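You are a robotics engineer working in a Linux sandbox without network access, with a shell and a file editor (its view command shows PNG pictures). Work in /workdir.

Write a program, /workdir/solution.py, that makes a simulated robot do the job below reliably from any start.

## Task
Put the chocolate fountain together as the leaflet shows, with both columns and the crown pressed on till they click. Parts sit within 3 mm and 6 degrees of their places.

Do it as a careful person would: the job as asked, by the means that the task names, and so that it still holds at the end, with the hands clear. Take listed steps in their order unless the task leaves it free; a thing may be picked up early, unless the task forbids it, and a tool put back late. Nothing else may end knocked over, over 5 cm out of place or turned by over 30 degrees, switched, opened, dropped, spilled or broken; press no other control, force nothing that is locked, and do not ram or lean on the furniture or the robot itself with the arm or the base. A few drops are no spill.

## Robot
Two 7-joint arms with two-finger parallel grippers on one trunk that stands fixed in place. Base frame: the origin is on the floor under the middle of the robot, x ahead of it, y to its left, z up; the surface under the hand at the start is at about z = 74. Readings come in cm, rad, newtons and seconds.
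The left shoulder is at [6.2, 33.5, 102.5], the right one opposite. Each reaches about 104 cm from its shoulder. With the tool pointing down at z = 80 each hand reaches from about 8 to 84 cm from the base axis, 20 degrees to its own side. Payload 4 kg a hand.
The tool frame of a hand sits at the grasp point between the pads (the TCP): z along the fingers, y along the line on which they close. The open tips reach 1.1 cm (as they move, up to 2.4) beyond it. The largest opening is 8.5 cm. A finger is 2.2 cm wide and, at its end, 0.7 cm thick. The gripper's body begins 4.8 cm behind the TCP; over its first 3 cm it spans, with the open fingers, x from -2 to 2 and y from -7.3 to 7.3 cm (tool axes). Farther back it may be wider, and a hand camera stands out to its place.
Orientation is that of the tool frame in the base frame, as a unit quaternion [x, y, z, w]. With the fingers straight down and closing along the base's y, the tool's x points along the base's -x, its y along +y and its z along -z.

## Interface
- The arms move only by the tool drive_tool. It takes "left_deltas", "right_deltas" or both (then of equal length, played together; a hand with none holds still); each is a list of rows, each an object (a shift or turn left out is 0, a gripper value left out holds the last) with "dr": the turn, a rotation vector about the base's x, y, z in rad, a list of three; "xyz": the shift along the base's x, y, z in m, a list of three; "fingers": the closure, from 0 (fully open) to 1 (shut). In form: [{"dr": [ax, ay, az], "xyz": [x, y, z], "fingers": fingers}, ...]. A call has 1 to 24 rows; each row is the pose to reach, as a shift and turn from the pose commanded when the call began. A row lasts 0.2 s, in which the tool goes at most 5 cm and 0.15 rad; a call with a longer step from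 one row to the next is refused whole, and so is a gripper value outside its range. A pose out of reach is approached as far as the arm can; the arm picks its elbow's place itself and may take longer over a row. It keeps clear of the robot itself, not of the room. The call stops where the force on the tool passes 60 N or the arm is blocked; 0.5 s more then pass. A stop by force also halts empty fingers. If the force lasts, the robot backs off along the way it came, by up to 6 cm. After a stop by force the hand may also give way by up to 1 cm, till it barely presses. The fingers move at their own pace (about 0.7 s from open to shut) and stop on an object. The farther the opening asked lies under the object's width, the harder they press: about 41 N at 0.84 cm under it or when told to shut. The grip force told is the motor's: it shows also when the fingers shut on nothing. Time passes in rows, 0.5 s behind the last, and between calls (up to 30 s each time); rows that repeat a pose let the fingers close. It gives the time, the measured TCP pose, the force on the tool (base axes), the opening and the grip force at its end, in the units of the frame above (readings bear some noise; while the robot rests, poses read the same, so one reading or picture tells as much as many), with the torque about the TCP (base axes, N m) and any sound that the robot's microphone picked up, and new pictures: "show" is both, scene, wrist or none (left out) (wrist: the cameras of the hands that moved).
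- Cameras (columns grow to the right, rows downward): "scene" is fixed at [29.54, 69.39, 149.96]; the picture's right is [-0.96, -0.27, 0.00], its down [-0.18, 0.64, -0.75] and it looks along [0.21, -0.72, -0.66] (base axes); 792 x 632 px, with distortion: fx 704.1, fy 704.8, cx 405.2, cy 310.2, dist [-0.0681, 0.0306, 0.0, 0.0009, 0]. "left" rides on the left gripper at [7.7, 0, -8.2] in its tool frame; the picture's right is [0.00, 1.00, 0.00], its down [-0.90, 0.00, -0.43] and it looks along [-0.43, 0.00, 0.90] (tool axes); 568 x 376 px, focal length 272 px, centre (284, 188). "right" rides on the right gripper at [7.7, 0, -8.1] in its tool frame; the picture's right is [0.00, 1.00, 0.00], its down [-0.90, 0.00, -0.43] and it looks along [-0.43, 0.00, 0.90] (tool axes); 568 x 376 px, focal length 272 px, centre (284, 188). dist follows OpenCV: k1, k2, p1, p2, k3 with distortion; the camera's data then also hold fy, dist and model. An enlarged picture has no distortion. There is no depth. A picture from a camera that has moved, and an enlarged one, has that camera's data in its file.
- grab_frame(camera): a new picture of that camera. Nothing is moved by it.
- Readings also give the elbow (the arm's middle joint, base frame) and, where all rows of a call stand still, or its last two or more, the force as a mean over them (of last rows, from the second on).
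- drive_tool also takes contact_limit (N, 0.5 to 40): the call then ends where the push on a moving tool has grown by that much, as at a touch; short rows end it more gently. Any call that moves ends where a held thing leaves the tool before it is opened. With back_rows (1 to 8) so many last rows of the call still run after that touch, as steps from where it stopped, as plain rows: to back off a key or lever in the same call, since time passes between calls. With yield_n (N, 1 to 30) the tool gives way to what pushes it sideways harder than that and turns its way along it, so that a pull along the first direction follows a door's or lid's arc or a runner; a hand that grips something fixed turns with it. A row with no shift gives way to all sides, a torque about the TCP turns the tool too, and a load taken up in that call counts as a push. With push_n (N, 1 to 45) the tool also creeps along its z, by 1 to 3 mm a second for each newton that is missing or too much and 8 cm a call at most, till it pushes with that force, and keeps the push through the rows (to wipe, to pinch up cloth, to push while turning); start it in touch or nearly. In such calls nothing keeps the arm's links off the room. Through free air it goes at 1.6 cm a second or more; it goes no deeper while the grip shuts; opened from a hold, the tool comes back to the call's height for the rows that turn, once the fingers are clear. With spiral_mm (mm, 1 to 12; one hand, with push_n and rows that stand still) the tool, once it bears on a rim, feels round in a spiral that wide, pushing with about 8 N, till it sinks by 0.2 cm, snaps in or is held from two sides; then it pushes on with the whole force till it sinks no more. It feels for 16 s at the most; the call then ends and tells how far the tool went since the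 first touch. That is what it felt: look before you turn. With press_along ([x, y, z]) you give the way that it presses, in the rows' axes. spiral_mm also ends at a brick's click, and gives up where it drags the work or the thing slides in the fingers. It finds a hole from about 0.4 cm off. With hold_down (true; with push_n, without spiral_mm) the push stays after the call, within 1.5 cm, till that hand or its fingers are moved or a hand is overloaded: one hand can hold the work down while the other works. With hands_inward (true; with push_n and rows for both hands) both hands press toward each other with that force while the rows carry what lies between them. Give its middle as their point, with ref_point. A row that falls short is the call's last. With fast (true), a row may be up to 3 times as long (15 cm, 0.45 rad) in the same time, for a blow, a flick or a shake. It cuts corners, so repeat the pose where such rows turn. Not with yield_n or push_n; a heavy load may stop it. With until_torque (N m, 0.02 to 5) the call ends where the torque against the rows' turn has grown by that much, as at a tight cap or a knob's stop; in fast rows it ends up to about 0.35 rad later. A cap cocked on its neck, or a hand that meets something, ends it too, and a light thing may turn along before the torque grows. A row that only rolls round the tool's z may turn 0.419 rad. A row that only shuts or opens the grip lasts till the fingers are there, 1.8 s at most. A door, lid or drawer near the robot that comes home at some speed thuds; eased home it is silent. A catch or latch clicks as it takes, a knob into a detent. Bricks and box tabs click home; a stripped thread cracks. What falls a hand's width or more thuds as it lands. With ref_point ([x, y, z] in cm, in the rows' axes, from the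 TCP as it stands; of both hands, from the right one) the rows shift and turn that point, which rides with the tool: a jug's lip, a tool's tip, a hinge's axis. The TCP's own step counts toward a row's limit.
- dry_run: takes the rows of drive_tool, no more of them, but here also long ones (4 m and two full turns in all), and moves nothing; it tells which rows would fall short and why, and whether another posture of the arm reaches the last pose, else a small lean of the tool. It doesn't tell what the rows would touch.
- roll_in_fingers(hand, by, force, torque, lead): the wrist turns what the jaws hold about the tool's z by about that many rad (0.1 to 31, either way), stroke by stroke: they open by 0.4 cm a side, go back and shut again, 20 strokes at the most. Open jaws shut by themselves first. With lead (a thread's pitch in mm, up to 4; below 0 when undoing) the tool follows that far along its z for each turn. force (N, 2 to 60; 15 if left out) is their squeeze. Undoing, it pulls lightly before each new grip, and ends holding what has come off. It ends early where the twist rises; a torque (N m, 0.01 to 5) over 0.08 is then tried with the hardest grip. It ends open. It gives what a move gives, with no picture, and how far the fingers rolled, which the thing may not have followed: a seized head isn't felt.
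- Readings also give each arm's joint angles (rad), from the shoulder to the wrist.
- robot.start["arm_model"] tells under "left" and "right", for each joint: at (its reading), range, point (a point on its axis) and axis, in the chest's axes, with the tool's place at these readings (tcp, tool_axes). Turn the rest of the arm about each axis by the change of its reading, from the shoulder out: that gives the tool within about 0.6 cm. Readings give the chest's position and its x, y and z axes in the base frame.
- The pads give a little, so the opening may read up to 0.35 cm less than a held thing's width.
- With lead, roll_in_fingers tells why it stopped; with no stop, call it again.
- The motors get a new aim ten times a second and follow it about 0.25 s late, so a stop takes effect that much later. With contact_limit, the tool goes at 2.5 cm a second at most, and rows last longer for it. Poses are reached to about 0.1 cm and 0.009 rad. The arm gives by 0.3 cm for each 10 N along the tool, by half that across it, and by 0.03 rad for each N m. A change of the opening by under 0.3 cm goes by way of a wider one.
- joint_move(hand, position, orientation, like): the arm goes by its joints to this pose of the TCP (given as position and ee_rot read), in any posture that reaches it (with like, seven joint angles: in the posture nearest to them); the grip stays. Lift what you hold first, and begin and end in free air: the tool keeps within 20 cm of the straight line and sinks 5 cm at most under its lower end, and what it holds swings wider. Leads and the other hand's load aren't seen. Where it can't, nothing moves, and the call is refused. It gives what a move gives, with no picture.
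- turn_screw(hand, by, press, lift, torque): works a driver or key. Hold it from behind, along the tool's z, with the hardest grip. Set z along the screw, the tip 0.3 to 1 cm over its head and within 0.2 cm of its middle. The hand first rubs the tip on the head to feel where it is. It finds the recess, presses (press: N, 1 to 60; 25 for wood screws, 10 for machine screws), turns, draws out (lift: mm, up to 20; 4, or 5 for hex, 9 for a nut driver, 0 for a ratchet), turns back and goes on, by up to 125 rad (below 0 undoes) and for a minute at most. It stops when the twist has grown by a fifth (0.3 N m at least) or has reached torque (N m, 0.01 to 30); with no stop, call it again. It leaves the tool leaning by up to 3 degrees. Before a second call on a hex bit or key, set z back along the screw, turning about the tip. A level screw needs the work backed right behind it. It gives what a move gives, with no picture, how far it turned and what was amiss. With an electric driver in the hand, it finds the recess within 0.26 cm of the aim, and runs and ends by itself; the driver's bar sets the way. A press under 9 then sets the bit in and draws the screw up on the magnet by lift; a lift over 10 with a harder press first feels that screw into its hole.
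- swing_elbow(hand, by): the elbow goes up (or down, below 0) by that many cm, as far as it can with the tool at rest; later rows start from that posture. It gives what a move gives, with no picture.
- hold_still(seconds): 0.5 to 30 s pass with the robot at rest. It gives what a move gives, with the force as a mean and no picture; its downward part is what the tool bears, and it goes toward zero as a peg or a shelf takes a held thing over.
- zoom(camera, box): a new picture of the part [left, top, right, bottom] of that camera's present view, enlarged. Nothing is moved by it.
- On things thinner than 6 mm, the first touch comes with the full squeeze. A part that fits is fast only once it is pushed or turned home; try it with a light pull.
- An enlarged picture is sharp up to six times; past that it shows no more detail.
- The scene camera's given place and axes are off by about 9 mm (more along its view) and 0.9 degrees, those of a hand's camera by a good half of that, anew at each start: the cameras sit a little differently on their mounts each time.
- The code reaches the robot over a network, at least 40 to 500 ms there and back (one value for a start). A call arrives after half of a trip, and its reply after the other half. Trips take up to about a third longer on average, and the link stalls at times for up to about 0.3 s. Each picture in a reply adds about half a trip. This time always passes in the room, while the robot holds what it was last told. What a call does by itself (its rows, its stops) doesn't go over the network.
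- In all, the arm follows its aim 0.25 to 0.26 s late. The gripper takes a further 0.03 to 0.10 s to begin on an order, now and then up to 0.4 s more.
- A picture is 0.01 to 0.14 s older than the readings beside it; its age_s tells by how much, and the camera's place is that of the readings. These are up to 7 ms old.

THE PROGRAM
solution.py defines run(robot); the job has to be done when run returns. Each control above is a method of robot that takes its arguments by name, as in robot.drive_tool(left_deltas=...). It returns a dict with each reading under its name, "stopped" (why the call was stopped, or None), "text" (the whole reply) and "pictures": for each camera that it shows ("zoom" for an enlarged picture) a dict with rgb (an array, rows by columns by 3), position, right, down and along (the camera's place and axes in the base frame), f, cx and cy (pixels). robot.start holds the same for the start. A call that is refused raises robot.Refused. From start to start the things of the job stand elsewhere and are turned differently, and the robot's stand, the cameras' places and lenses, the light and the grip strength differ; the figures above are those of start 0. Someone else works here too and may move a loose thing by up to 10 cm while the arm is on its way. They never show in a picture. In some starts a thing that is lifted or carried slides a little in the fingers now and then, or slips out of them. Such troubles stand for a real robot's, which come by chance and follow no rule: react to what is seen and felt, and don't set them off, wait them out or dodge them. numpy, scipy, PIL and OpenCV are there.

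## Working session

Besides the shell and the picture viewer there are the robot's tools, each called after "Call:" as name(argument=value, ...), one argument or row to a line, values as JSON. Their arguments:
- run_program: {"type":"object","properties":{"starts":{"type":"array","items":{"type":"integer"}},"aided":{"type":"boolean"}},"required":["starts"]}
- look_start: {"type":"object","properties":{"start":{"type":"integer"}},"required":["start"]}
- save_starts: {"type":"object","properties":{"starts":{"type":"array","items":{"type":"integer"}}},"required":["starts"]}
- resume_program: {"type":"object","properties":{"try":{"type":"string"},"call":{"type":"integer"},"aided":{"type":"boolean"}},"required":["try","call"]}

Start 0 reads:
time: 0.0
left_position: [54.03, 5.68, 108.57]
left_ee_rot: [0.0, 1.0, 0.0, 0.0]
left_ft_force: [-0.1, 0.3, 0.0]
left_ft_torque: [0.01, -0.02, -0.01]
left_grip_width: 8.52
left_gripper_force: 0.1
left_joint angles: [0.36, 0.632, -0.363, 0.878, 0.213, 1.662, 2.503]
left_elbow: [29.13, 24.95, 136.68]
right_position: [45.11, -30.34, 103.05]
right_ee_rot: [0.0, 1.0, 0.0, 0.0]
right_ft_force: [-0.2, 0.2, -0.1]
right_ft_torque: [-0.01, 0.04, -0.01]
right_grip_width: 8.51
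right_gripper_force: 0.0
right_joint angles: [-0.815, 0.682, -1.546, 1.632, 0.684, 1.508, 2.365]
right_elbow: [22.89, -52.88, 135.63]
chest position: [0.0, -0.02, 102.48]
chest axes: [[1.0, 0.0004, 0.0], [-0.0004, 1.0, 0.0], [0.0, 0.0, 1.0]]
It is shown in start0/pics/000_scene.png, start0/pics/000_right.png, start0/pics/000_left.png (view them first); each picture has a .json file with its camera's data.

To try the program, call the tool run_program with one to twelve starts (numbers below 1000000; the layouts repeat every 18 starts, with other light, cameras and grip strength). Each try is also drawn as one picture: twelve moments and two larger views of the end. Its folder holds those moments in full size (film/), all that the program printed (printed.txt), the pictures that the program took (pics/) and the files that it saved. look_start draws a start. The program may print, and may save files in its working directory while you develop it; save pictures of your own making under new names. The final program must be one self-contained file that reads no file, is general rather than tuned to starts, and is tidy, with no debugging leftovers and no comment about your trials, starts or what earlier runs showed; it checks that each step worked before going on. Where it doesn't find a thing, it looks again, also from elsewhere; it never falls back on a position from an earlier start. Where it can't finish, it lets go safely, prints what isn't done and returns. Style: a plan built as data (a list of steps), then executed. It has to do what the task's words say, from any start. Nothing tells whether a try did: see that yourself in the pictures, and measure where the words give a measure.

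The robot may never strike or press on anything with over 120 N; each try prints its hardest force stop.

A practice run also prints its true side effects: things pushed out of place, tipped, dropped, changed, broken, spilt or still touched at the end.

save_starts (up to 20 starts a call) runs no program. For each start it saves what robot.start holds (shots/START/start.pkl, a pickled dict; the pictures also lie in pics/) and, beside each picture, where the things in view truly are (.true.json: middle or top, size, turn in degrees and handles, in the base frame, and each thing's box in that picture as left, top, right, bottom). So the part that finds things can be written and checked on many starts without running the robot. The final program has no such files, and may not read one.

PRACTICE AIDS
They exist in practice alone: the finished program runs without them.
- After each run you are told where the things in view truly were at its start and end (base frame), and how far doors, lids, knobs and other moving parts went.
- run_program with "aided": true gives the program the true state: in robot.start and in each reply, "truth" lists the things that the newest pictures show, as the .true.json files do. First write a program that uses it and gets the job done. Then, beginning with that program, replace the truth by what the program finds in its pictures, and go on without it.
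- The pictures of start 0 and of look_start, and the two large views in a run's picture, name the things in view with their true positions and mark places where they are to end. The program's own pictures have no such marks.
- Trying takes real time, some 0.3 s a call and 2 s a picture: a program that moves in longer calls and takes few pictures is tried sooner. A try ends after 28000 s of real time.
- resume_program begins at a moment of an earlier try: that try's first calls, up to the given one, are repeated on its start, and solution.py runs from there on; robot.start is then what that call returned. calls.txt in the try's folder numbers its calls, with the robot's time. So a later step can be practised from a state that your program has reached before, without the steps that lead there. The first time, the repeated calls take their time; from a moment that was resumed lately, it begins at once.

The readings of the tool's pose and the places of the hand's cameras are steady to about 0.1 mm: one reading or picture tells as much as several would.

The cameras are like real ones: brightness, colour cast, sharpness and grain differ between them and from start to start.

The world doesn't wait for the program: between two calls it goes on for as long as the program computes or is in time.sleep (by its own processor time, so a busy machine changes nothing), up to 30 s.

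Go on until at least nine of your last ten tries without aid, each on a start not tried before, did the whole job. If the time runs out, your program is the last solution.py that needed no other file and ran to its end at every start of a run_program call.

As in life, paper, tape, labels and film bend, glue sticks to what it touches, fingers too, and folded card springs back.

```bash
cd /workdir; ls -laR . | head -50; cat start0/pics/*.json; nproc; free -g
```

```text
.:
total 16
drwxr-xr-x  4 agent agent 4096 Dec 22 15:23 .
drwxr-xr-x 22 root  root  4096 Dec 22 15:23 ..
drwxr-xr-x  2 agent agent 4096 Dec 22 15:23 pics
drwxr-xr-x  3 agent agent 4096 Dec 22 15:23 start0

./pics:
total 8
drwxr-xr-x 2 agent agent 4096 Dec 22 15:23 .
drwxr-xr-x 4 agent agent 4096 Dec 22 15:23 ..

./start0:
total 12
drwxr-xr-x 3 agent agent 4096 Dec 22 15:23 .
drwxr-xr-x 4 agent agent 4096 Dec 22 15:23 ..
drwxr-xr-x 2 agent agent 4096 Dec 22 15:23 pics

./start0/pics:
total 1244
drwxr-xr-x 2 agent agent   4096 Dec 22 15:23 .
drwxr-xr-x 3 agent agent   4096 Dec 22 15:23 ..
-rw-r--r-- 1 agent agent    191 Jan  1  1970 000_left.json
-rw-r--r-- 1 agent agent 309502 Jan  1  1970 000_left.png
-rw-r--r-- 1 agent agent    193 Jan  1  1970 000_right.json
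-rw-r--r-- 1 agent agent 301013 Jan  1  1970 000_right.png
-rw-r--r-- 1 agent agent    270 Jan  1  1970 000_scene.json
-rw-r--r-- 1 agent agent 634998 Jan  1  1970 000_scene.png
{"position": [46.34, 5.7, 116.69], "right": [-0.0003, 1.0, -0.0003], "down": [0.903, 0.0004, 0.4298], "along": [0.4298, -0.0002, -0.903], "f": 271.6, "cx": 284.0, "cy": 188.0, "age_s": 0.043}{"position": [37.38, -30.34, 111.23], "right": [0.0004, 1.0, -0.0], "down": [0.9027, -0.0004, 0.4302], "along": [0.4302, -0.0002, -0.9027], "f": 271.6, "cx": 284.0, "cy": 188.0, "age_s": 0.052}{"position": [29.54, 69.39, 149.96], "right": [-0.9617, -0.2742, 0.0], "down": [-0.182, 0.6382, -0.748], "along": [0.2051, -0.7194, -0.6637], "f": 704.1, "cx": 405.2, "cy": 310.2, "fy": 704.8, "dist": [-0.0681, 0.0306, 0.0, 0.0009, 0], "model": "radial", "age_s": 0.049}2
               total        used        free      shared  buff/cache   available
Mem:               3           0           3           0           0           3
Swap:              0           0           0
```

View /workdir/start0/pics/000_scene.png

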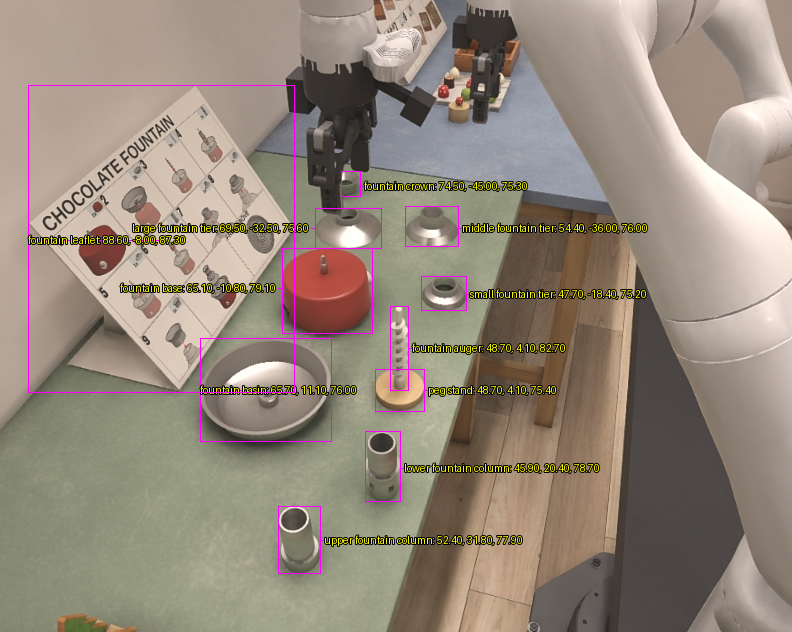

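View /workdir/start0/pics/000_right.png

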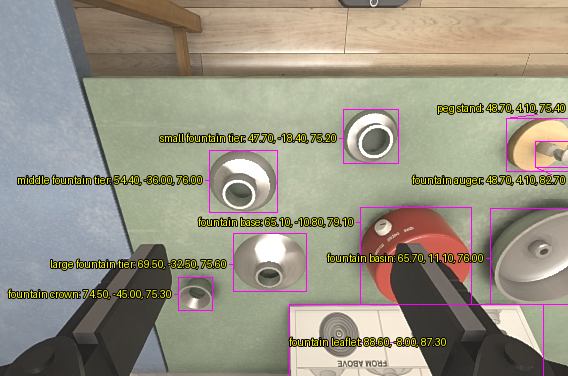

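View /workdir/start0/pics/000_left.png

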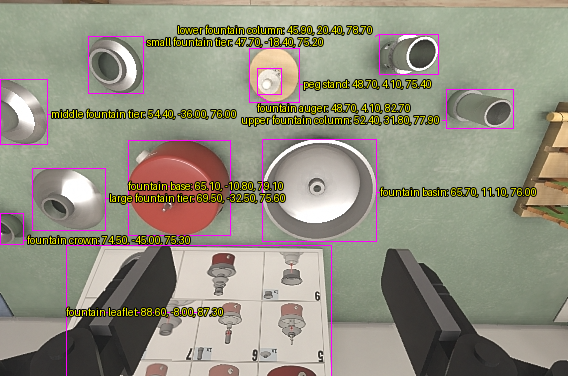

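Call:
save_starts(
  starts=[0,1,2,3,4,5,6,7,8,9,10,11,12,13,14,15,16,17],
)

```text
shots/0: start.pkl, pics/000_scene.true.json, pics/000_right.true.json, pics/000_left.true.json
shots/1: start.pkl, pics/000_scene.true.json, pics/000_right.true.json, pics/000_left.true.json
shots/2: start.pkl, pics/000_scene.true.json, pics/000_right.true.json, pics/000_left.true.json
shots/3: start.pkl, pics/000_scene.true.json, pics/000_right.true.json, pics/000_left.true.json
shots/4: start.pkl, pics/000_scene.true.json, pics/000_right.true.json, pics/000_left.true.json
shots/5: start.pkl, pics/000_scene.true.json, pics/000_right.true.json, pics/000_left.true.json
shots/6: start.pkl, pics/000_scene.true.json, pics/000_right.true.json, pics/000_left.true.json
shots/7: start.pkl, pics/000_scene.true.json, pics/000_right.true.json, pics/000_left.true.json
shots/8: start.pkl, pics/000_scene.true.json, pics/000_right.true.json, pics/000_left.true.json
shots/9: start.pkl, pics/000_scene.true.json, pics/000_right.true.json, pics/000_left.true.json
shots/10: start.pkl, pics/000_scene.true.json, pics/000_right.true.json, pics/000_left.true.json
shots/11: start.pkl, pics/000_scene.true.json, pics/000_right.true.json, pics/000_left.true.json
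shots/12: start.pkl, pics/000_scene.true.json, pics/000_right.true.json, pics/000_left.true.json
shots/13: start.pkl, pics/000_scene.true.json, pics/000_right.true.json, pics/000_left.true.json
shots/14: start.pkl, pics/000_scene.true.json, pics/000_right.true.json, pics/000_left.true.json
shots/15: start.pkl, pics/000_scene.true.json, pics/000_right.true.json, pics/000_left.true.json
shots/16: start.pkl, pics/000_scene.true.json, pics/000_right.true.json, pics/000_left.true.json
shots/17: start.pkl, pics/000_scene.true.json, pics/000_right.true.json, pics/000_left.true.json
```

```bash
cd /workdir; ls shots/0 shots/0/pics; cat shots/0/pics/000_scene.true.json; echo; python3 -c "
import pickle
d=pickle.load(open('shots/0/start.pkl','rb'))
for k,v in d.items():
    if k=='pictures':
        for c,p in v.items():
            print(c,{a:(b.shape if hasattr(b,'shape') and b.ndim>1 else b) for a,b in p.items()})
    else: print(k,':',v)
"; python3 -V; pip list 2>/dev/null; which gcc g++ clang
```

```text
shots/0:
pics
start.pkl

shots/0/pics:
000_left.json
000_left.png
000_left.true.json
000_right.json
000_right.png
000_right.true.json
000_scene.json
000_scene.png
000_scene.true.json
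{"time_s": 0.0, "things": [{"name": "fountain base", "centre": [65.1, -10.8, 79.1], "size": [14.4, 15.0, 10.3], "yaw": -45.0, "tilt": 0, "foot_top_z": [74.0, 84.3], "box": [282, 248, 372, 333]}, {"name": "fountain basin", "centre": [65.7, 11.1, 76.0], "size": [17.5, 17.5, 4.0], "yaw": -88.0, "tilt": 0, "foot_top_z": [74.0, 78.0], "box": [200, 338, 331, 441]}, {"name": "fountain auger", "centre": [48.7, 4.1, 82.7], "size": [2.3, 2.3, 14.6], "yaw": -102.0, "tilt": 0, "foot_top_z": [75.4, 90.0], "box": [390, 306, 408, 390]}, {"name": "large fountain tier", "centre": [69.5, -32.5, 75.6], "size": [12.4, 12.4, 3.2], "yaw": 89.0, "tilt": 0, "foot_top_z": [74.0, 77.2], "box": [315, 208, 381, 248]}, {"name": "middle fountain tier", "centre": [54.4, -36.0, 76.0], "size": [9.8, 9.8, 4.0], "yaw": -100.0, "tilt": 0, "foot_top_z": [74.0, 78.0], "box": [405, 206, 458, 246]}, {"name": "small fountain tier", "centre": [47.7, -18.4, 75.2], "size": [7.4, 7.4, 2.5], "yaw": -130.0, "tilt": 0, "foot_top_z": [74.0, 76.5], "box": [421, 276, 466, 310]}, {"name": "lower fountain column", "centre": [45.9, 20.4, 78.7], "size": [4.3, 4.3, 9.5], "yaw": -171.0, "tilt": 0, "foot_top_z": [74.0, 83.5], "box": [365, 431, 400, 501]}, {"name": "upper fountain column", "centre": [52.4, 31.8, 77.9], "size": [4.3, 4.3, 7.9], "yaw": -158.0, "tilt": 0, "foot_top_z": [74.0, 81.9], "box": [278, 506, 320, 573]}, {"name": "fountain crown", "centre": [74.5, -45.0, 75.3], "size": [5.6, 5.6, 2.6], "yaw": 79.0, "tilt": 0, "foot_top_z": [74.0, 76.6], "box": [341, 171, 360, 196]}, {"name": "peg stand", "centre": [48.7, 4.1, 75.4], "size": [7.0, 7.0, 2.8], "yaw": -102.0, "tilt": 0, "foot_top_z": [74.0, 76.8], "box": [375, 369, 424, 411]}, {"name": "fountain leaflet", "centre": [88.6, -8.0, 87.3], "size": [42.0, 19.3, 26.5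], "yaw": -90.0, "tilt": 0, "foot_top_z": [74.0, 100.5], "box": [28, 85, 294, 392]}]}
stopped : None
text : time: 0.0
left_position: [54.03, 5.68, 108.57]
left_ee_rot: [0.0, 1.0, 0.0, 0.0]
left_ft_force: [-0.1, 0.3, 0.0]
left_ft_torque: [0.01, -0.02, -0.01]
left_grip_width: 8.52
left_gripper_force: 0.1
left_joint angles: [0.36, 0.632, -0.363, 0.878, 0.213, 1.662, 2.503]
left_elbow: [29.13, 24.95, 136.68]
right_position: [45.11, -30.34, 103.05]
right_ee_rot: [0.0, 1.0, 0.0, 0.0]
right_ft_force: [-0.2, 0.2, -0.1]
right_ft_torque: [-0.01, 0.04, -0.01]
right_grip_width: 8.51
right_gripper_force: 0.0
right_joint angles: [-0.815, 0.682, -1.546, 1.632, 0.684, 1.508, 2.365]
right_elbow: [22.89, -52.88, 135.63]
chest position: [0.0, -0.02, 102.48]
chest axes: [[1.0, 0.0004, 0.0], [-0.0004, 1.0, 0.0], [0.0, 0.0, 1.0]]
time : 0.0
left_position : [54.03, 5.68, 108.57]
left_ee_rot : [0.0, 1.0, 0.0, 0.0]
left_ft_force : [-0.1, 0.3, 0.0]
left_ft_torque : [0.01, -0.02, -0.01]
left_grip_width : 8.52
left_gripper_force : 0.1
left_joint angles : [0.36, 0.632, -0.363, 0.878, 0.213, 1.662, 2.503]
left_elbow : [29.13, 24.95, 136.68]
right_position : [45.11, -30.34, 103.05]
right_ee_rot : [0.0, 1.0, 0.0, 0.0]
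right_ft_force : [-0.2, 0.2, -0.1]
right_ft_torque : [-0.01, 0.04, -0.01]
right_grip_width : 8.51
right_gripper_force : 0.0
right_joint angles : [-0.815, 0.682, -1.546, 1.632, 0.684, 1.508, 2.365]
right_elbow : [22.89, -52.88, 135.63]
chest position : [0.0, -0.02, 102.48]
chest axes : [[1.0, 0.0004, 0.0], [-0.0004, 1.0, 0.0], [0.0, 0.0, 1.0]]
scene {'position': array([ 29.54,  69.39, 149.96]), 'right': array([-0.9617, -0.2742,  0.    ]), 'down': array([-0.182 ,  0.6382, -0.748 ]), 'along': array([ 0.2051, -0.7194, -0.6637]), 'f': 704.1, 'cx': 405.2, 'cy': 310.2, 'fy': 704.8, 'dist': array([-0.0681,  0.0306,  0.    ,  0.0009,  0.    ]), 'model': 'radial', 'age_s': 0.049, 'rgb': (632, 792, 3)}
right {'position': array([ 37.38, -30.34, 111.23]), 'right': array([ 4.e-04,  1.e+00, -0.e+00]), 'down': array([ 9.027e-01, -4.000e-04,  4.302e-01]), 'along': array([ 4.302e-01, -2.000e-04, -9.027e-01]), 'f': 271.6, 'cx': 284.0, 'cy': 188.0, 'age_s': 0.052, 'rgb': (376, 568, 3)}
left {'position': array([ 46.34,   5.7 , 116.69]), 'right': array([-3.e-04,  1.e+00, -3.e-04]), 'down': array([9.030e-01, 4.000e-04, 4.298e-01]), 'along': array([ 4.298e-01, -2.000e-04, -9.030e-01]), 'f': 271.6, 'cx': 284.0, 'cy': 188.0, 'age_s': 0.043, 'rgb': (376, 568, 3)}
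arm_model : {'left': {'at': [0.36024, 0.63216, -0.36303, 0.87825, 0.21223, 1.66086, 2.50298], 'range': [[-3.05433, 3.05433], [-2.19911, 2.19911], [-3.05433, 3.05433], [0.03491, 2.53073], [-3.05433, 3.05433], [-2.04204, 2.04204], [-3.05433, 3.05433]], 'point': [[6.0, 33.0, -12.84], [6.19, 33.5, 0.0], [18.05, 29.72, 16.97], [29.3, 24.84, 34.08], [45.59, 11.98, 36.09], [54.05, 5.68, 37.04], [54.04, 5.67, 20.29]], 'axis': [[0.0, 0.0, -1.0], [0.3525, 0.9358, 0.0], [0.553, -0.2083, 0.8067], [0.5977, 0.7738, -0.2099], [0.7999, -0.5934, 0.0899], [0.5958, 0.8031, 0.0], [0.0, 0.0, -1.0]], 'slides': [False, False, False, False, False, False, False], 'tcp': [54.04, 5.66, 6.09], 'tool_axes': [[-1.0, -0.0004, 0.0], [-0.0004, 1.0, 0.0], [0.0, 0.0, -1.0]]}, 'right': {'at': [-0.81472, 0.68242, -1.54706, 1.63136, 0.68399, 1.50814, 2.36562], 'range': [[-3.05433, 3.05433], [-2.19911, 2.19911], [-3.05433, 3.05433], [0.03491, 2.53073], [-3.05433, 3.05433], [-2.04204, 2.04204], [-3.05433, 3.05433]], 'point': [[6.0, -33.0, -12.84], [5.61, -33.37, 0.0], [14.25, -43.46, 16.33], [23.02, -52.74, 33.06], [37.54, -37.8, 32.17], [45.08, -30.38, 31.51], [45.07, -30.37, 14.77]], 'axis': [[0.0, 0.0, 1.0], [0.7276, 0.686, 0.0], [-0.4326, 0.4588, -0.7761], [-0.5151, 0.5807, 0.6304], [-0.7124, -0.699, 0.0618], [-0.7004, 0.7138, -0.0003], [-0.0007, -0.0003, 1.0]], 'slides': [False, False, False, False, False, False, False], 'tcp': [45.08, -30.36, 0.56], 'tool_axes': [[-1.0, 0.0001, -0.0007], [0.0001, 1.0, 0.0003], [0.0007, 0.0003, -1.0]]}}
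Python 3.13.15which: no gcc in (/usr/local/sbin:/usr/local/bin:/usr/sbin:/usr/bin:/sbin:/bin)
which: no g++ in (/usr/local/sbin:/usr/local/bin:/usr/sbin:/usr/bin:/sbin:/bin)
which: no clang in (/usr/local/sbin:/usr/local/bin:/usr/sbin:/usr/bin:/sbin:/bin)
```

```bash
cd /workdir; python3 -c "
import numpy, scipy, cv2, PIL
print(numpy.__version__, scipy.__version__, cv2.__version__, PIL.__version__)
import pkgutil
print([m.name for m in pkgutil.iter_modules() if 'site' in str(m.module_finder)])
import json,pickle
for s in range(18):
    T={}
    for c in ['scene','left','right']:
        for t in json.load(open(f'shots/{s}/pics/000_{c}.true.json'))['things']:
            T[t['name']]=t
    d=pickle.load(open(f'shots/{s}/start.pkl','rb'))
    print('---',s,d['left_position'],d['right_position'],d['chest position'],d['pictures']['scene']['position'], d['left_ee_rot'])
    for n,t in T.items(): print('  ',n,t['centre'],t['size'],t['yaw'],t['tilt'],t['foot_top_z'], {k:v for k,v in t.items() if k not in ('name','centre','size','yaw','tilt','foot_top_z','box')} or '')
"
mkdir -p v; python3 -c "
from PIL import Image
for k in range(3):
    W=Image.new('RGB',(792*3,632*2))
    for i in range(6):
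        W.paste(Image.open(f'/workdir/shots/{k*6+i}/pics/000_scene.png'),(792*(i%3),632*(i//3)))
    W.save(f'/workdir/v/sc{k}.png')
"
```

```text
2.3.5 1.16.1 4.12.0 12.3.0
['OpenGL', 'PIL', 'absl', 'etils', 'fsspec', 'glfw', 'importlib_resources', 'mujoco', 'numpy', 'scipy', 'typing_extensions', 'zipp']
--- 0 [54.03, 5.68, 108.57] [45.11, -30.34, 103.05] [0.0, -0.02, 102.48] [ 29.54  69.39 149.96] [0.0, 1.0, 0.0, 0.0]
   fountain base [65.1, -10.8, 79.1] [14.4, 15.0, 10.3] -45.0 0 [74.0, 84.3] 
   fountain basin [65.7, 11.1, 76.0] [17.5, 17.5, 4.0] -88.0 0 [74.0, 78.0] 
   fountain auger [48.7, 4.1, 82.7] [2.3, 2.3, 14.6] -102.0 0 [75.4, 90.0] 
   large fountain tier [69.5, -32.5, 75.6] [12.4, 12.4, 3.2] 89.0 0 [74.0, 77.2] 
   middle fountain tier [54.4, -36.0, 76.0] [9.8, 9.8, 4.0] -100.0 0 [74.0, 78.0] 
   small fountain tier [47.7, -18.4, 75.2] [7.4, 7.4, 2.5] -130.0 0 [74.0, 76.5] 
   lower fountain column [45.9, 20.4, 78.7] [4.3, 4.3, 9.5] -171.0 0 [74.0, 83.5] 
   upper fountain column [52.4, 31.8, 77.9] [4.3, 4.3, 7.9] -158.0 0 [74.0, 81.9] 
   fountain crown [74.5, -45.0, 75.3] [5.6, 5.6, 2.6] 79.0 0 [74.0, 76.6] 
   peg stand [48.7, 4.1, 75.4] [7.0, 7.0, 2.8] -102.0 0 [74.0, 76.8] 
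   fountain leaflet [88.6, -8.0, 87.3] [42.0, 19.3, 26.5] -90.0 0 [74.0, 100.5] 
--- 1 [43.28, 15.52, 109.78] [52.91, -32.96, 100.75] [0.0, 0.02, 102.49] [  1.79 103.31 213.33] [0.0, 1.0, 0.0, 0.0]
   fountain base [66.9, -2.2, 79.1] [14.4, 15.0, 10.3] 163.0 0 [74.0, 84.3] 
   fountain basin [66.8, 20.0, 76.0] [17.5, 17.5, 4.0] -98.0 0 [74.0, 78.0] 
   fountain auger [49.1, 8.8, 82.7] [2.3, 2.3, 14.6] -76.0 0 [75.4, 90.0] 
   large fountain tier [68.7, -25.3, 75.6] [12.4, 12.4, 3.2] -110.0 0 [74.0, 77.2] 
   middle fountain tier [50.2, -29.6, 76.0] [9.8, 9.8, 4.0] 154.0 0 [74.0, 78.0] 
   small fountain tier [48.5, -16.1, 75.2] [7.4, 7.4, 2.5] 60.0 0 [74.0, 76.5] 
   lower fountain column [47.1, 20.9, 78.7] [4.3, 4.3, 9.5] 3.0 0 [74.0, 83.5] 
   upper fountain column [57.7, 33.8, 77.9] [4.3, 4.3, 7.9] 1.0 0 [74.0, 81.9] 
   fountain crown [69.4, -40.9, 75.3] [5.6, 5.6, 2.6] 97.0 0 [74.0, 76.6] 
   peg stand [49.1, 8.8, 75.4] [7.0, 7.0, 2.8] -76.0 0 [74.0, 76.8] 
--- 2 [42.4, 17.77, 106.29] [51.78, -16.41, 101.47] [0.01, 0.0, 102.47] [ 13.49  81.31 139.38] [-0.001, 1.0, 0.0, 0.0]
   fountain base [61.8, 5.0, 79.1] [14.4, 15.0, 10.3] 82.0 0 [74.0, 84.3] 
   fountain basin [64.8, 30.4, 76.0] [17.5, 17.5, 4.0] -89.0 0 [74.0, 78.0] 
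   fountain auger [48.4, 19.4, 82.7] [2.3, 2.3, 14.6] -88.0 0 [75.4, 90.0] 
   large fountain tier [68.2, -12.5, 75.6] [12.4, 12.4, 3.2] -78.0 0 [74.0, 77.2] 
   middle fountain tier [52.2, -19.1, 76.0] [9.8, 9.8, 4.0] -90.0 0 [74.0, 78.0] 
   small fountain tier [47.4, 1.8, 75.2] [7.4, 7.4, 2.5] 89.0 0 [74.0, 76.5] 
   lower fountain column [44.4, 38.2, 78.7] [4.3, 4.3, 9.5] -133.0 0 [74.0, 83.5] 
   upper fountain column [57.0, 46.0, 77.9] [4.3, 4.3, 7.9] 47.0 0 [74.0, 81.9] 
   fountain crown [67.8, -30.9, 75.3] [5.6, 5.6, 2.6] 52.0 0 [74.0, 76.6] 
   peg stand [48.4, 19.4, 75.4] [7.0, 7.0, 2.8] -88.0 0 [74.0, 76.8] 
   fountain leaflet [88.4, 1.7, 87.3] [42.0, 19.3, 26.5] -90.0 0 [74.0, 100.5] 
--- 3 [40.57, 21.71, 111.01] [43.19, -15.74, 106.5] [-0.01, 0.02, 102.48] [ 32.1   80.05 147.35] [-0.001, 1.0, 0.0, 0.001]
   fountain base [61.4, 4.6, 79.1] [14.4, 15.0, 10.3] -75.0 0 [74.0, 84.3] 
   fountain basin [66.8, 28.7, 76.0] [17.5, 17.5, 4.0] -175.0 0 [74.0, 78.0] 
   fountain auger [50.8, 21.7, 82.7] [2.3, 2.3, 14.6] -89.0 0 [75.4, 90.0] 
   large fountain tier [67.1, -17.1, 75.6] [12.4, 12.4, 3.2] -91.0 0 [74.0, 77.2] 
   middle fountain tier [60.4, -32.6, 76.0] [9.8, 9.8, 4.0] 179.0 0 [74.0, 78.0] 
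   small fountain tier [50.3, -19.2, 75.2] [7.4, 7.4, 2.5] 146.0 0 [74.0, 76.5] 
   lower fountain column [47.6, 44.7, 78.7] [4.3, 4.3, 9.5] 166.0 0 [74.0, 83.5] 
   upper fountain column [45.8, -1.7, 77.9] [4.3, 4.3, 7.9] 5.0 0 [74.0, 81.9] 
   fountain crown [73.3, -30.1, 75.3] [5.6, 5.6, 2.6] -38.0 0 [74.0, 76.6] 
   peg stand [50.8, 21.7, 75.4] [7.0, 7.0, 2.8] -89.0 0 [74.0, 76.8] 
--- 4 [44.7, 10.78, 107.64] [46.13, -28.77, 103.23] [0.01, -0.0, 102.48] [ 26.15 -76.05 142.27] [-0.001, 1.0, 0.0, 0.0]
   fountain base [63.0, -1.0, 79.1] [14.4, 15.0, 10.3] 167.0 0 [74.0, 84.3] 
   fountain basin [62.2, 18.5, 76.0] [17.5, 17.5, 4.0] -90.0 0 [74.0, 78.0] 
   fountain auger [41.7, 12.7, 82.7] [2.3, 2.3, 14.6] -95.0 0 [75.4, 90.0] 
   large fountain tier [56.8, -20.6, 75.6] [12.4, 12.4, 3.2] -175.0 0 [74.0, 77.2] 
   middle fountain tier [51.1, -37.1, 76.0] [9.8, 9.8, 4.0] 139.0 0 [74.0, 78.0] 
   small fountain tier [43.7, -7.5, 75.2] [7.4, 7.4, 2.5] -102.0 0 [74.0, 76.5] 
   lower fountain column [44.4, 21.5, 78.7] [4.3, 4.3, 9.5] 49.0 0 [74.0, 83.5] 
   upper fountain column [47.9, 34.9, 77.9] [4.3, 4.3, 7.9] 111.0 0 [74.0, 81.9] 
   fountain crown [67.5, -32.8, 75.3] [5.6, 5.6, 2.6] -161.0 0 [74.0, 76.6] 
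   peg stand [41.7, 12.7, 75.4] [7.0, 7.0, 2.8] -95.0 0 [74.0, 76.8] 
--- 5 [49.41, 22.62, 105.63] [48.18, -25.19, 100.81] [0.01, 0.02, 102.49] [ 50.15 -48.09 167.22] [-0.001, 1.0, 0.0, 0.0]
   fountain base [65.7, -1.2, 79.1] [14.4, 15.0, 10.3] 107.0 0 [74.0, 84.3] 
   fountain basin [81.5, 28.1, 76.0] [17.5, 17.5, 4.0] -93.0 0 [74.0, 78.0] 
   fountain auger [65.1, 26.5, 82.7] [2.3, 2.3, 14.6] -80.0 0 [75.4, 90.0] 
   large fountain tier [84.9, -14.4, 75.6] [12.4, 12.4, 3.2] -95.0 0 [74.0, 77.2] 
   middle fountain tier [67.3, -19.1, 76.0] [9.8, 9.8, 4.0] -87.0 0 [74.0, 78.0] 
   small fountain tier [84.5, 3.8, 75.2] [7.4, 7.4, 2.5] -129.0 0 [74.0, 76.5] 
   lower fountain column [59.5, 35.3, 78.7] [4.3, 4.3, 9.5] 94.0 0 [74.0, 83.5] 
   upper fountain column [74.5, 47.5, 77.9] [4.3, 4.3, 7.9] 55.0 0 [74.0, 81.9] 
   fountain crown [70.6, -34.0, 75.3] [5.6, 5.6, 2.6] 62.0 0 [74.0, 76.6] 
   peg stand [65.1, 26.5, 75.4] [7.0, 7.0, 2.8] -80.0 0 [74.0, 76.8] 
--- 6 [40.18, 22.38, 110.93] [44.03, -13.21, 111.46] [0.01, -0.01, 102.49] [ 26.18  78.75 153.46] [-0.001, 1.0, 0.0, 0.001]
   fountain base [62.9, 12.2, 79.1] [14.4, 15.0, 10.3] -82.0 0 [74.0, 84.3] 
   fountain basin [66.6, 35.6, 76.0] [17.5, 17.5, 4.0] -86.0 0 [74.0, 78.0] 
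   fountain auger [48.8, 30.5, 82.7] [2.3, 2.3, 14.6] -97.0 0 [75.4, 90.0] 
   large fountain tier [67.8, -6.8, 75.6] [12.4, 12.4, 3.2] -108.0 0 [74.0, 77.2] 
   middle fountain tier [61.4, -23.1, 76.0] [9.8, 9.8, 4.0] 3.0 0 [74.0, 78.0] 
   small fountain tier [48.9, -4.9, 75.2] [7.4, 7.4, 2.5] 3.0 0 [74.0, 76.5] 
   lower fountain column [47.8, 22.1, 78.7] [4.3, 4.3, 9.5] 122.0 0 [74.0, 83.5] 
   upper fountain column [46.5, 45.2, 77.9] [4.3, 4.3, 7.9] 37.0 0 [74.0, 81.9] 
   fountain crown [74.7, -26.7, 75.3] [5.6, 5.6, 2.6] 54.0 0 [74.0, 76.6] 
   peg stand [48.8, 30.5, 75.4] [7.0, 7.0, 2.8] -97.0 0 [74.0, 76.8] 
--- 7 [43.24, 15.6, 105.55] [48.29, -24.98, 107.6] [-0.01, 0.01, 102.49] [ -1.65 -36.29 173.76] [0.0, 1.0, 0.0, 0.0]
   fountain base [47.7, -1.9, 79.1] [14.4, 15.0, 10.3] -87.0 0 [74.0, 84.3] 
   fountain basin [52.1, 22.3, 76.0] [17.5, 17.5, 4.0] -93.0 0 [74.0, 78.0] 
   fountain auger [31.3, 13.1, 82.7] [2.3, 2.3, 14.6] -91.0 0 [75.4, 90.0] 
   large fountain tier [51.9, -22.7, 75.6] [12.4, 12.4, 3.2] 87.0 0 [74.0, 77.2] 
   middle fountain tier [35.0, -29.6, 76.0] [9.8, 9.8, 4.0] -135.0 0 [74.0, 78.0] 
   small fountain tier [27.6, 2.2, 75.2] [7.4, 7.4, 2.5] -138.0 0 [74.0, 76.5] 
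   lower fountain column [38.4, 42.4, 78.7] [4.3, 4.3, 9.5] 45.0 0 [74.0, 83.5] 
   upper fountain column [34.8, 25.8, 77.9] [4.3, 4.3, 7.9] 5.0 0 [74.0, 81.9] 
   fountain crown [66.2, -32.7, 75.3] [5.6, 5.6, 2.6] -14.0 0 [74.0, 76.6] 
   peg stand [31.3, 13.1, 75.4] [7.0, 7.0, 2.8] -91.0 0 [74.0, 76.8] 
   fountain leaflet [73.1, 2.5, 87.3] [42.0, 19.3, 26.5] -90.0 0 [74.0, 100.5] 
--- 8 [45.12, 8.9, 110.91] [42.37, -34.12, 109.54] [0.01, -0.01, 102.48] [ 15.54  63.53 136.78] [0.0, 1.0, 0.0, 0.0]
   fountain base [58.2, -7.2, 79.1] [14.4, 15.0, 10.3] -176.0 0 [74.0, 84.3] 
   fountain basin [60.7, 18.4, 76.0] [17.5, 17.5, 4.0] 86.0 0 [74.0, 78.0] 
   fountain auger [42.6, 5.9, 82.7] [2.3, 2.3, 14.6] -95.0 0 [75.4, 90.0] 
   large fountain tier [59.9, -31.6, 75.6] [12.4, 12.4, 3.2] 136.0 0 [74.0, 77.2] 
   middle fountain tier [42.0, -31.9, 76.0] [9.8, 9.8, 4.0] -136.0 0 [74.0, 78.0] 
   small fountain tier [41.1, -7.0, 75.2] [7.4, 7.4, 2.5] -24.0 0 [74.0, 76.5] 
   lower fountain column [41.7, 16.0, 78.7] [4.3, 4.3, 9.5] 28.0 0 [74.0, 83.5] 
   upper fountain column [46.1, 28.2, 77.9] [4.3, 4.3, 7.9] 78.0 0 [74.0, 81.9] 
   fountain crown [54.4, -45.9, 75.3] [5.6, 5.6, 2.6] 27.0 0 [74.0, 76.6] 
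   peg stand [42.6, 5.9, 75.4] [7.0, 7.0, 2.8] -95.0 0 [74.0, 76.8] 
--- 9 [45.01, 9.42, 105.3] [44.72, -30.85, 106.46] [0.01, -0.01, 102.48] [-20.35 -90.22 227.46] [0.0, 1.0, 0.0, 0.0]
   fountain base [54.8, 3.9, 79.1] [14.4, 15.0, 10.3] 77.0 0 [74.0, 84.3] 
   fountain basin [57.7, 29.4, 76.0] [17.5, 17.5, 4.0] -168.0 0 [74.0, 78.0] 
   fountain auger [36.8, 5.0, 82.7] [2.3, 2.3, 14.6] -88.0 0 [75.4, 90.0] 
   large fountain tier [56.2, -24.3, 75.6] [12.4, 12.4, 3.2] -85.0 0 [74.0, 77.2] 
   middle fountain tier [43.9, -40.5, 76.0] [9.8, 9.8, 4.0] -7.0 0 [74.0, 78.0] 
   small fountain tier [39.4, -25.6, 75.2] [7.4, 7.4, 2.5] 16.0 0 [74.0, 76.5] 
   lower fountain column [37.8, -8.6, 78.7] [4.3, 4.3, 9.5] 41.0 0 [74.0, 83.5] 
   upper fountain column [32.5, 24.3, 77.9] [4.3, 4.3, 7.9] -43.0 0 [74.0, 81.9] 
   fountain crown [68.4, -38.5, 75.3] [5.6, 5.6, 2.6] 60.0 0 [74.0, 76.6] 
   peg stand [36.8, 5.0, 75.4] [7.0, 7.0, 2.8] -88.0 0 [74.0, 76.8] 
   fountain leaflet [77.9, -6.0, 87.3] [42.0, 19.3, 26.5] -88.0 0 [74.0, 100.5] 
--- 10 [51.47, 17.46, 104.39] [45.75, -29.4, 105.56] [-0.03, -0.0, 102.48] [  2.1   97.44 159.5 ] [0.0, 1.0, 0.0, 0.0]
   fountain base [58.2, -1.7, 79.1] [14.4, 15.0, 10.3] -177.0 0 [74.0, 84.3] 
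   fountain basin [60.7, 18.0, 76.0] [17.5, 17.5, 4.0] -98.0 0 [74.0, 78.0] 
   fountain auger [44.6, 3.6, 82.7] [2.3, 2.3, 14.6] -95.0 0 [75.4, 90.0] 
   large fountain tier [63.7, -21.5, 75.6] [12.4, 12.4, 3.2] -93.0 0 [74.0, 77.2] 
   middle fountain tier [45.0, -37.1, 76.0] [9.8, 9.8, 4.0] -104.0 0 [74.0, 78.0] 
   small fountain tier [45.9, -21.6, 75.2] [7.4, 7.4, 2.5] -56.0 0 [74.0, 76.5] 
   lower fountain column [41.4, 27.9, 78.7] [4.3, 4.3, 9.5] 47.0 0 [74.0, 83.5] 
   upper fountain column [53.3, 34.9, 77.9] [4.3, 4.3, 7.9] 146.0 0 [74.0, 81.9] 
   fountain crown [60.2, -40.0, 75.3] [5.6, 5.6, 2.6] 78.0 0 [74.0, 76.6] 
   peg stand [44.6, 3.6, 75.4] [7.0, 7.0, 2.8] -95.0 0 [74.0, 76.8] 
   fountain leaflet [82.2, -2.2, 87.3] [42.0, 19.3, 26.5] -90.0 0 [74.0, 100.5] 
--- 11 [50.5, 20.04, 102.81] [41.9, -18.91, 111.45] [-0.0, -0.01, 102.5] [  9.48  98.27 186.  ] [-0.001, 1.0, 0.0, 0.0]
   fountain base [65.6, 14.4, 79.1] [14.4, 15.0, 10.3] 95.0 0 [74.0, 84.3] 
   fountain basin [68.9, 48.3, 76.0] [17.5, 17.5, 4.0] 22.0 0 [74.0, 78.0] 
   fountain auger [63.8, 29.3, 82.7] [2.3, 2.3, 14.6] -105.0 0 [75.4, 90.0] 
   large fountain tier [61.6, -10.1, 75.6] [12.4, 12.4, 3.2] -93.0 0 [74.0, 77.2] 
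   middle fountain tier [51.6, -24.6, 76.0] [9.8, 9.8, 4.0] -10.0 0 [74.0, 78.0] 
   small fountain tier [48.9, -6.0, 75.2] [7.4, 7.4, 2.5] 14.0 0 [74.0, 76.5] 
   lower fountain column [46.7, 14.2, 78.7] [4.3, 4.3, 9.5] 148.0 0 [74.0, 83.5] 
   upper fountain column [43.5, 33.1, 77.9] [4.3, 4.3, 7.9] -22.0 0 [74.0, 81.9] 
   fountain crown [67.1, -29.1, 75.3] [5.6, 5.6, 2.6] -112.0 0 [74.0, 76.6] 
   peg stand [63.8, 29.3, 75.4] [7.0, 7.0, 2.8] -105.0 0 [74.0, 76.8] 
--- 12 [43.41, 15.17, 110.92] [48.25, -25.05, 108.11] [0.0, 0.01, 102.49] [ 23.99 -76.48 139.65] [0.0, 1.0, 0.0, 0.0]
   fountain base [66.8, -3.4, 79.1] [14.4, 15.0, 10.3] -88.0 0 [74.0, 84.3] 
   fountain basin [73.2, 25.7, 76.0] [17.5, 17.5, 4.0] -55.0 0 [74.0, 78.0] 
   fountain auger [53.3, 15.1, 82.7] [2.3, 2.3, 14.6] -99.0 0 [75.4, 90.0] 
   large fountain tier [73.7, -22.0, 75.6] [12.4, 12.4, 3.2] -90.0 0 [74.0, 77.2] 
   middle fountain tier [52.7, -31.8, 76.0] [9.8, 9.8, 4.0] -170.0 0 [74.0, 78.0] 
   small fountain tier [59.0, -18.6, 75.2] [7.4, 7.4, 2.5] 144.0 0 [74.0, 76.5] 
   lower fountain column [52.4, 32.2, 78.7] [4.3, 4.3, 9.5] 17.0 0 [74.0, 83.5] 
   upper fountain column [53.6, 0.7, 77.9] [4.3, 4.3, 7.9] -101.0 0 [74.0, 81.9] 
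   fountain crown [62.0, -42.7, 75.3] [5.6, 5.6, 2.6] 164.0 0 [74.0, 76.6] 
   peg stand [53.3, 15.1, 75.4] [7.0, 7.0, 2.8] -99.0 0 [74.0, 76.8] 
--- 13 [43.66, 14.43, 105.56] [45.74, -29.37, 110.65] [-0.02, 0.01, 102.47] [ -19.49 -121.16  198.69] [0.0, 1.0, 0.0, 0.0]
   fountain base [40.6, -2.3, 79.1] [14.4, 15.0, 10.3] 89.0 0 [74.0, 84.3] 
   fountain basin [52.0, 17.3, 76.0] [17.5, 17.5, 4.0] 1.0 0 [74.0, 78.0] 
   fountain auger [33.1, 15.3, 82.7] [2.3, 2.3, 14.6] -75.0 0 [75.4, 90.0] 
   large fountain tier [55.0, -19.5, 75.6] [12.4, 12.4, 3.2] -86.0 0 [74.0, 77.2] 
   middle fountain tier [34.5, -35.1, 76.0] [9.8, 9.8, 4.0] 100.0 0 [74.0, 78.0] 
   small fountain tier [39.2, -20.4, 75.2] [7.4, 7.4, 2.5] 28.0 0 [74.0, 76.5] 
   lower fountain column [33.7, 26.3, 78.7] [4.3, 4.3, 9.5] 164.0 0 [74.0, 83.5] 
   upper fountain column [44.2, 32.2, 77.9] [4.3, 4.3, 7.9] -46.0 0 [74.0, 81.9] 
   fountain crown [71.3, -33.0, 75.3] [5.6, 5.6, 2.6] 114.0 0 [74.0, 76.6] 
   peg stand [33.1, 15.3, 75.4] [7.0, 7.0, 2.8] -75.0 0 [74.0, 76.8] 
   fountain leaflet [73.6, -3.0, 87.3] [42.0, 19.3, 26.5] -90.0 0 [74.0, 100.5] 
--- 14 [42.97, 16.32, 111.64] [50.26, -20.73, 103.65] [-0.0, 0.01, 102.48] [ 20.63  73.6  148.05] [0.0, 1.0, 0.0, 0.0]
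   fountain base [61.4, 1.2, 79.1] [14.4, 15.0, 10.3] -141.0 0 [74.0, 84.3] 
   fountain basin [58.9, 27.9, 76.0] [17.5, 17.5, 4.0] -18.0 0 [74.0, 78.0] 
   fountain auger [44.4, 9.9, 82.7] [2.3, 2.3, 14.6] -73.0 0 [75.4, 90.0] 
   large fountain tier [61.3, -26.5, 75.6] [12.4, 12.4, 3.2] 134.0 0 [74.0, 77.2] 
   middle fountain tier [44.8, -35.4, 76.0] [9.8, 9.8, 4.0] -79.0 0 [74.0, 78.0] 
   small fountain tier [44.2, -6.5, 75.2] [7.4, 7.4, 2.5] 112.0 0 [74.0, 76.5] 
   lower fountain column [41.4, 41.2, 78.7] [4.3, 4.3, 9.5] 56.0 0 [74.0, 83.5] 
   upper fountain column [42.2, 30.7, 77.9] [4.3, 4.3, 7.9] -60.0 0 [74.0, 81.9] 
   fountain crown [59.1, -42.6, 75.3] [5.6, 5.6, 2.6] -159.0 0 [74.0, 76.6] 
   peg stand [44.4, 9.9, 75.4] [7.0, 7.0, 2.8] -73.0 0 [74.0, 76.8] 
   fountain leaflet [83.6, -3.0, 87.3] [42.0, 19.3, 26.5] -90.0 0 [74.0, 100.5] 
--- 15 [45.49, 6.64, 108.21] [47.31, -26.74, 104.35] [0.0, -0.0, 102.49] [ 24.27  54.47 168.56] [0.0, 1.0, 0.0, 0.0]
   fountain base [56.8, 3.8, 79.1] [14.4, 15.0, 10.3] -62.0 0 [74.0, 84.3] 
   fountain basin [56.1, 31.4, 76.0] [17.5, 17.5, 4.0] -169.0 0 [74.0, 78.0] 
   fountain auger [38.5, 12.1, 82.7] [2.3, 2.3, 14.6] -107.0 0 [75.4, 90.0] 
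   large fountain tier [52.8, -17.1, 75.6] [12.4, 12.4, 3.2] 155.0 0 [74.0, 77.2] 
   middle fountain tier [46.0, -40.9, 76.0] [9.8, 9.8, 4.0] 85.0 0 [74.0, 78.0] 
   small fountain tier [35.7, -16.1, 75.2] [7.4, 7.4, 2.5] -71.0 0 [74.0, 76.5] 
   lower fountain column [40.1, -2.6, 78.7] [4.3, 4.3, 9.5] -113.0 0 [74.0, 83.5] 
   upper fountain column [38.8, 39.4, 77.9] [4.3, 4.3, 7.9] -32.0 0 [74.0, 81.9] 
   fountain crown [71.2, -36.7, 75.3] [5.6, 5.6, 2.6] 167.0 0 [74.0, 76.6] 
   peg stand [38.5, 12.1, 75.4] [7.0, 7.0, 2.8] -107.0 0 [74.0, 76.8] 
   fountain leaflet [78.6, -3.0, 87.3] [42.0, 19.3, 26.5] -90.0 0 [74.0, 100.5] 
--- 16 [49.88, 21.59, 105.38] [41.52, -19.78, 107.23] [0.01, -0.01, 102.49] [ 18.3   73.25 153.99] [0.0, 1.0, 0.0, 0.0]
   fountain base [66.2, 13.5, 79.1] [14.4, 15.0, 10.3] 155.0 0 [74.0, 84.3] 
   fountain basin [66.4, 35.9, 76.0] [17.5, 17.5, 4.0] -86.0 0 [74.0, 78.0] 
   fountain auger [48.6, 23.1, 82.7] [2.3, 2.3, 14.6] -93.0 0 [75.4, 90.0] 
   large fountain tier [67.4, -7.5, 75.6] [12.4, 12.4, 3.2] 84.0 0 [74.0, 77.2] 
   middle fountain tier [50.6, -20.5, 76.0] [9.8, 9.8, 4.0] 47.0 0 [74.0, 78.0] 
   small fountain tier [54.2, -2.8, 75.2] [7.4, 7.4, 2.5] -68.0 0 [74.0, 76.5] 
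   lower fountain column [45.1, 14.2, 78.7] [4.3, 4.3, 9.5] 108.0 0 [74.0, 83.5] 
   upper fountain column [46.1, 35.5, 77.9] [4.3, 4.3, 7.9] 45.0 0 [74.0, 81.9] 
   fountain crown [74.8, -25.0, 75.3] [5.6, 5.6, 2.6] -12.0 0 [74.0, 76.6] 
   peg stand [48.6, 23.1, 75.4] [7.0, 7.0, 2.8] -93.0 0 [74.0, 76.8] 
--- 17 [45.4, 7.34, 106.35] [46.66, -27.91, 108.9] [-0.0, 0.01, 102.49] [ 24.18  72.72 111.63] [0.0, 1.0, 0.0, 0.0]
   fountain base [65.9, -7.8, 79.1] [14.4, 15.0, 10.3] -59.0 0 [74.0, 84.3] 
   fountain basin [68.3, 13.9, 76.0] [17.5, 17.5, 4.0] -89.0 0 [74.0, 78.0] 
   fountain auger [50.7, 6.5, 82.7] [2.3, 2.3, 14.6] -90.0 0 [75.4, 90.0] 
   large fountain tier [66.0, -26.5, 75.6] [12.4, 12.4, 3.2] -98.0 0 [74.0, 77.2] 
   middle fountain tier [51.0, -41.2, 76.0] [9.8, 9.8, 4.0] -109.0 0 [74.0, 78.0] 
   small fountain tier [47.7, -17.6, 75.2] [7.4, 7.4, 2.5] 37.0 0 [74.0, 76.5] 
   lower fountain column [54.9, 18.8, 78.7] [4.3, 4.3, 9.5] 21.0 0 [74.0, 83.5] 
   upper fountain column [43.3, -6.5, 77.9] [4.3, 4.3, 7.9] 165.0 0 [74.0, 81.9] 
   fountain crown [77.3, -44.5, 75.3] [5.6, 5.6, 2.6] -168.0 0 [74.0, 76.6] 
   peg stand [50.7, 6.5, 75.4] [7.0, 7.0, 2.8] -90.0 0 [74.0, 76.8] 
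```

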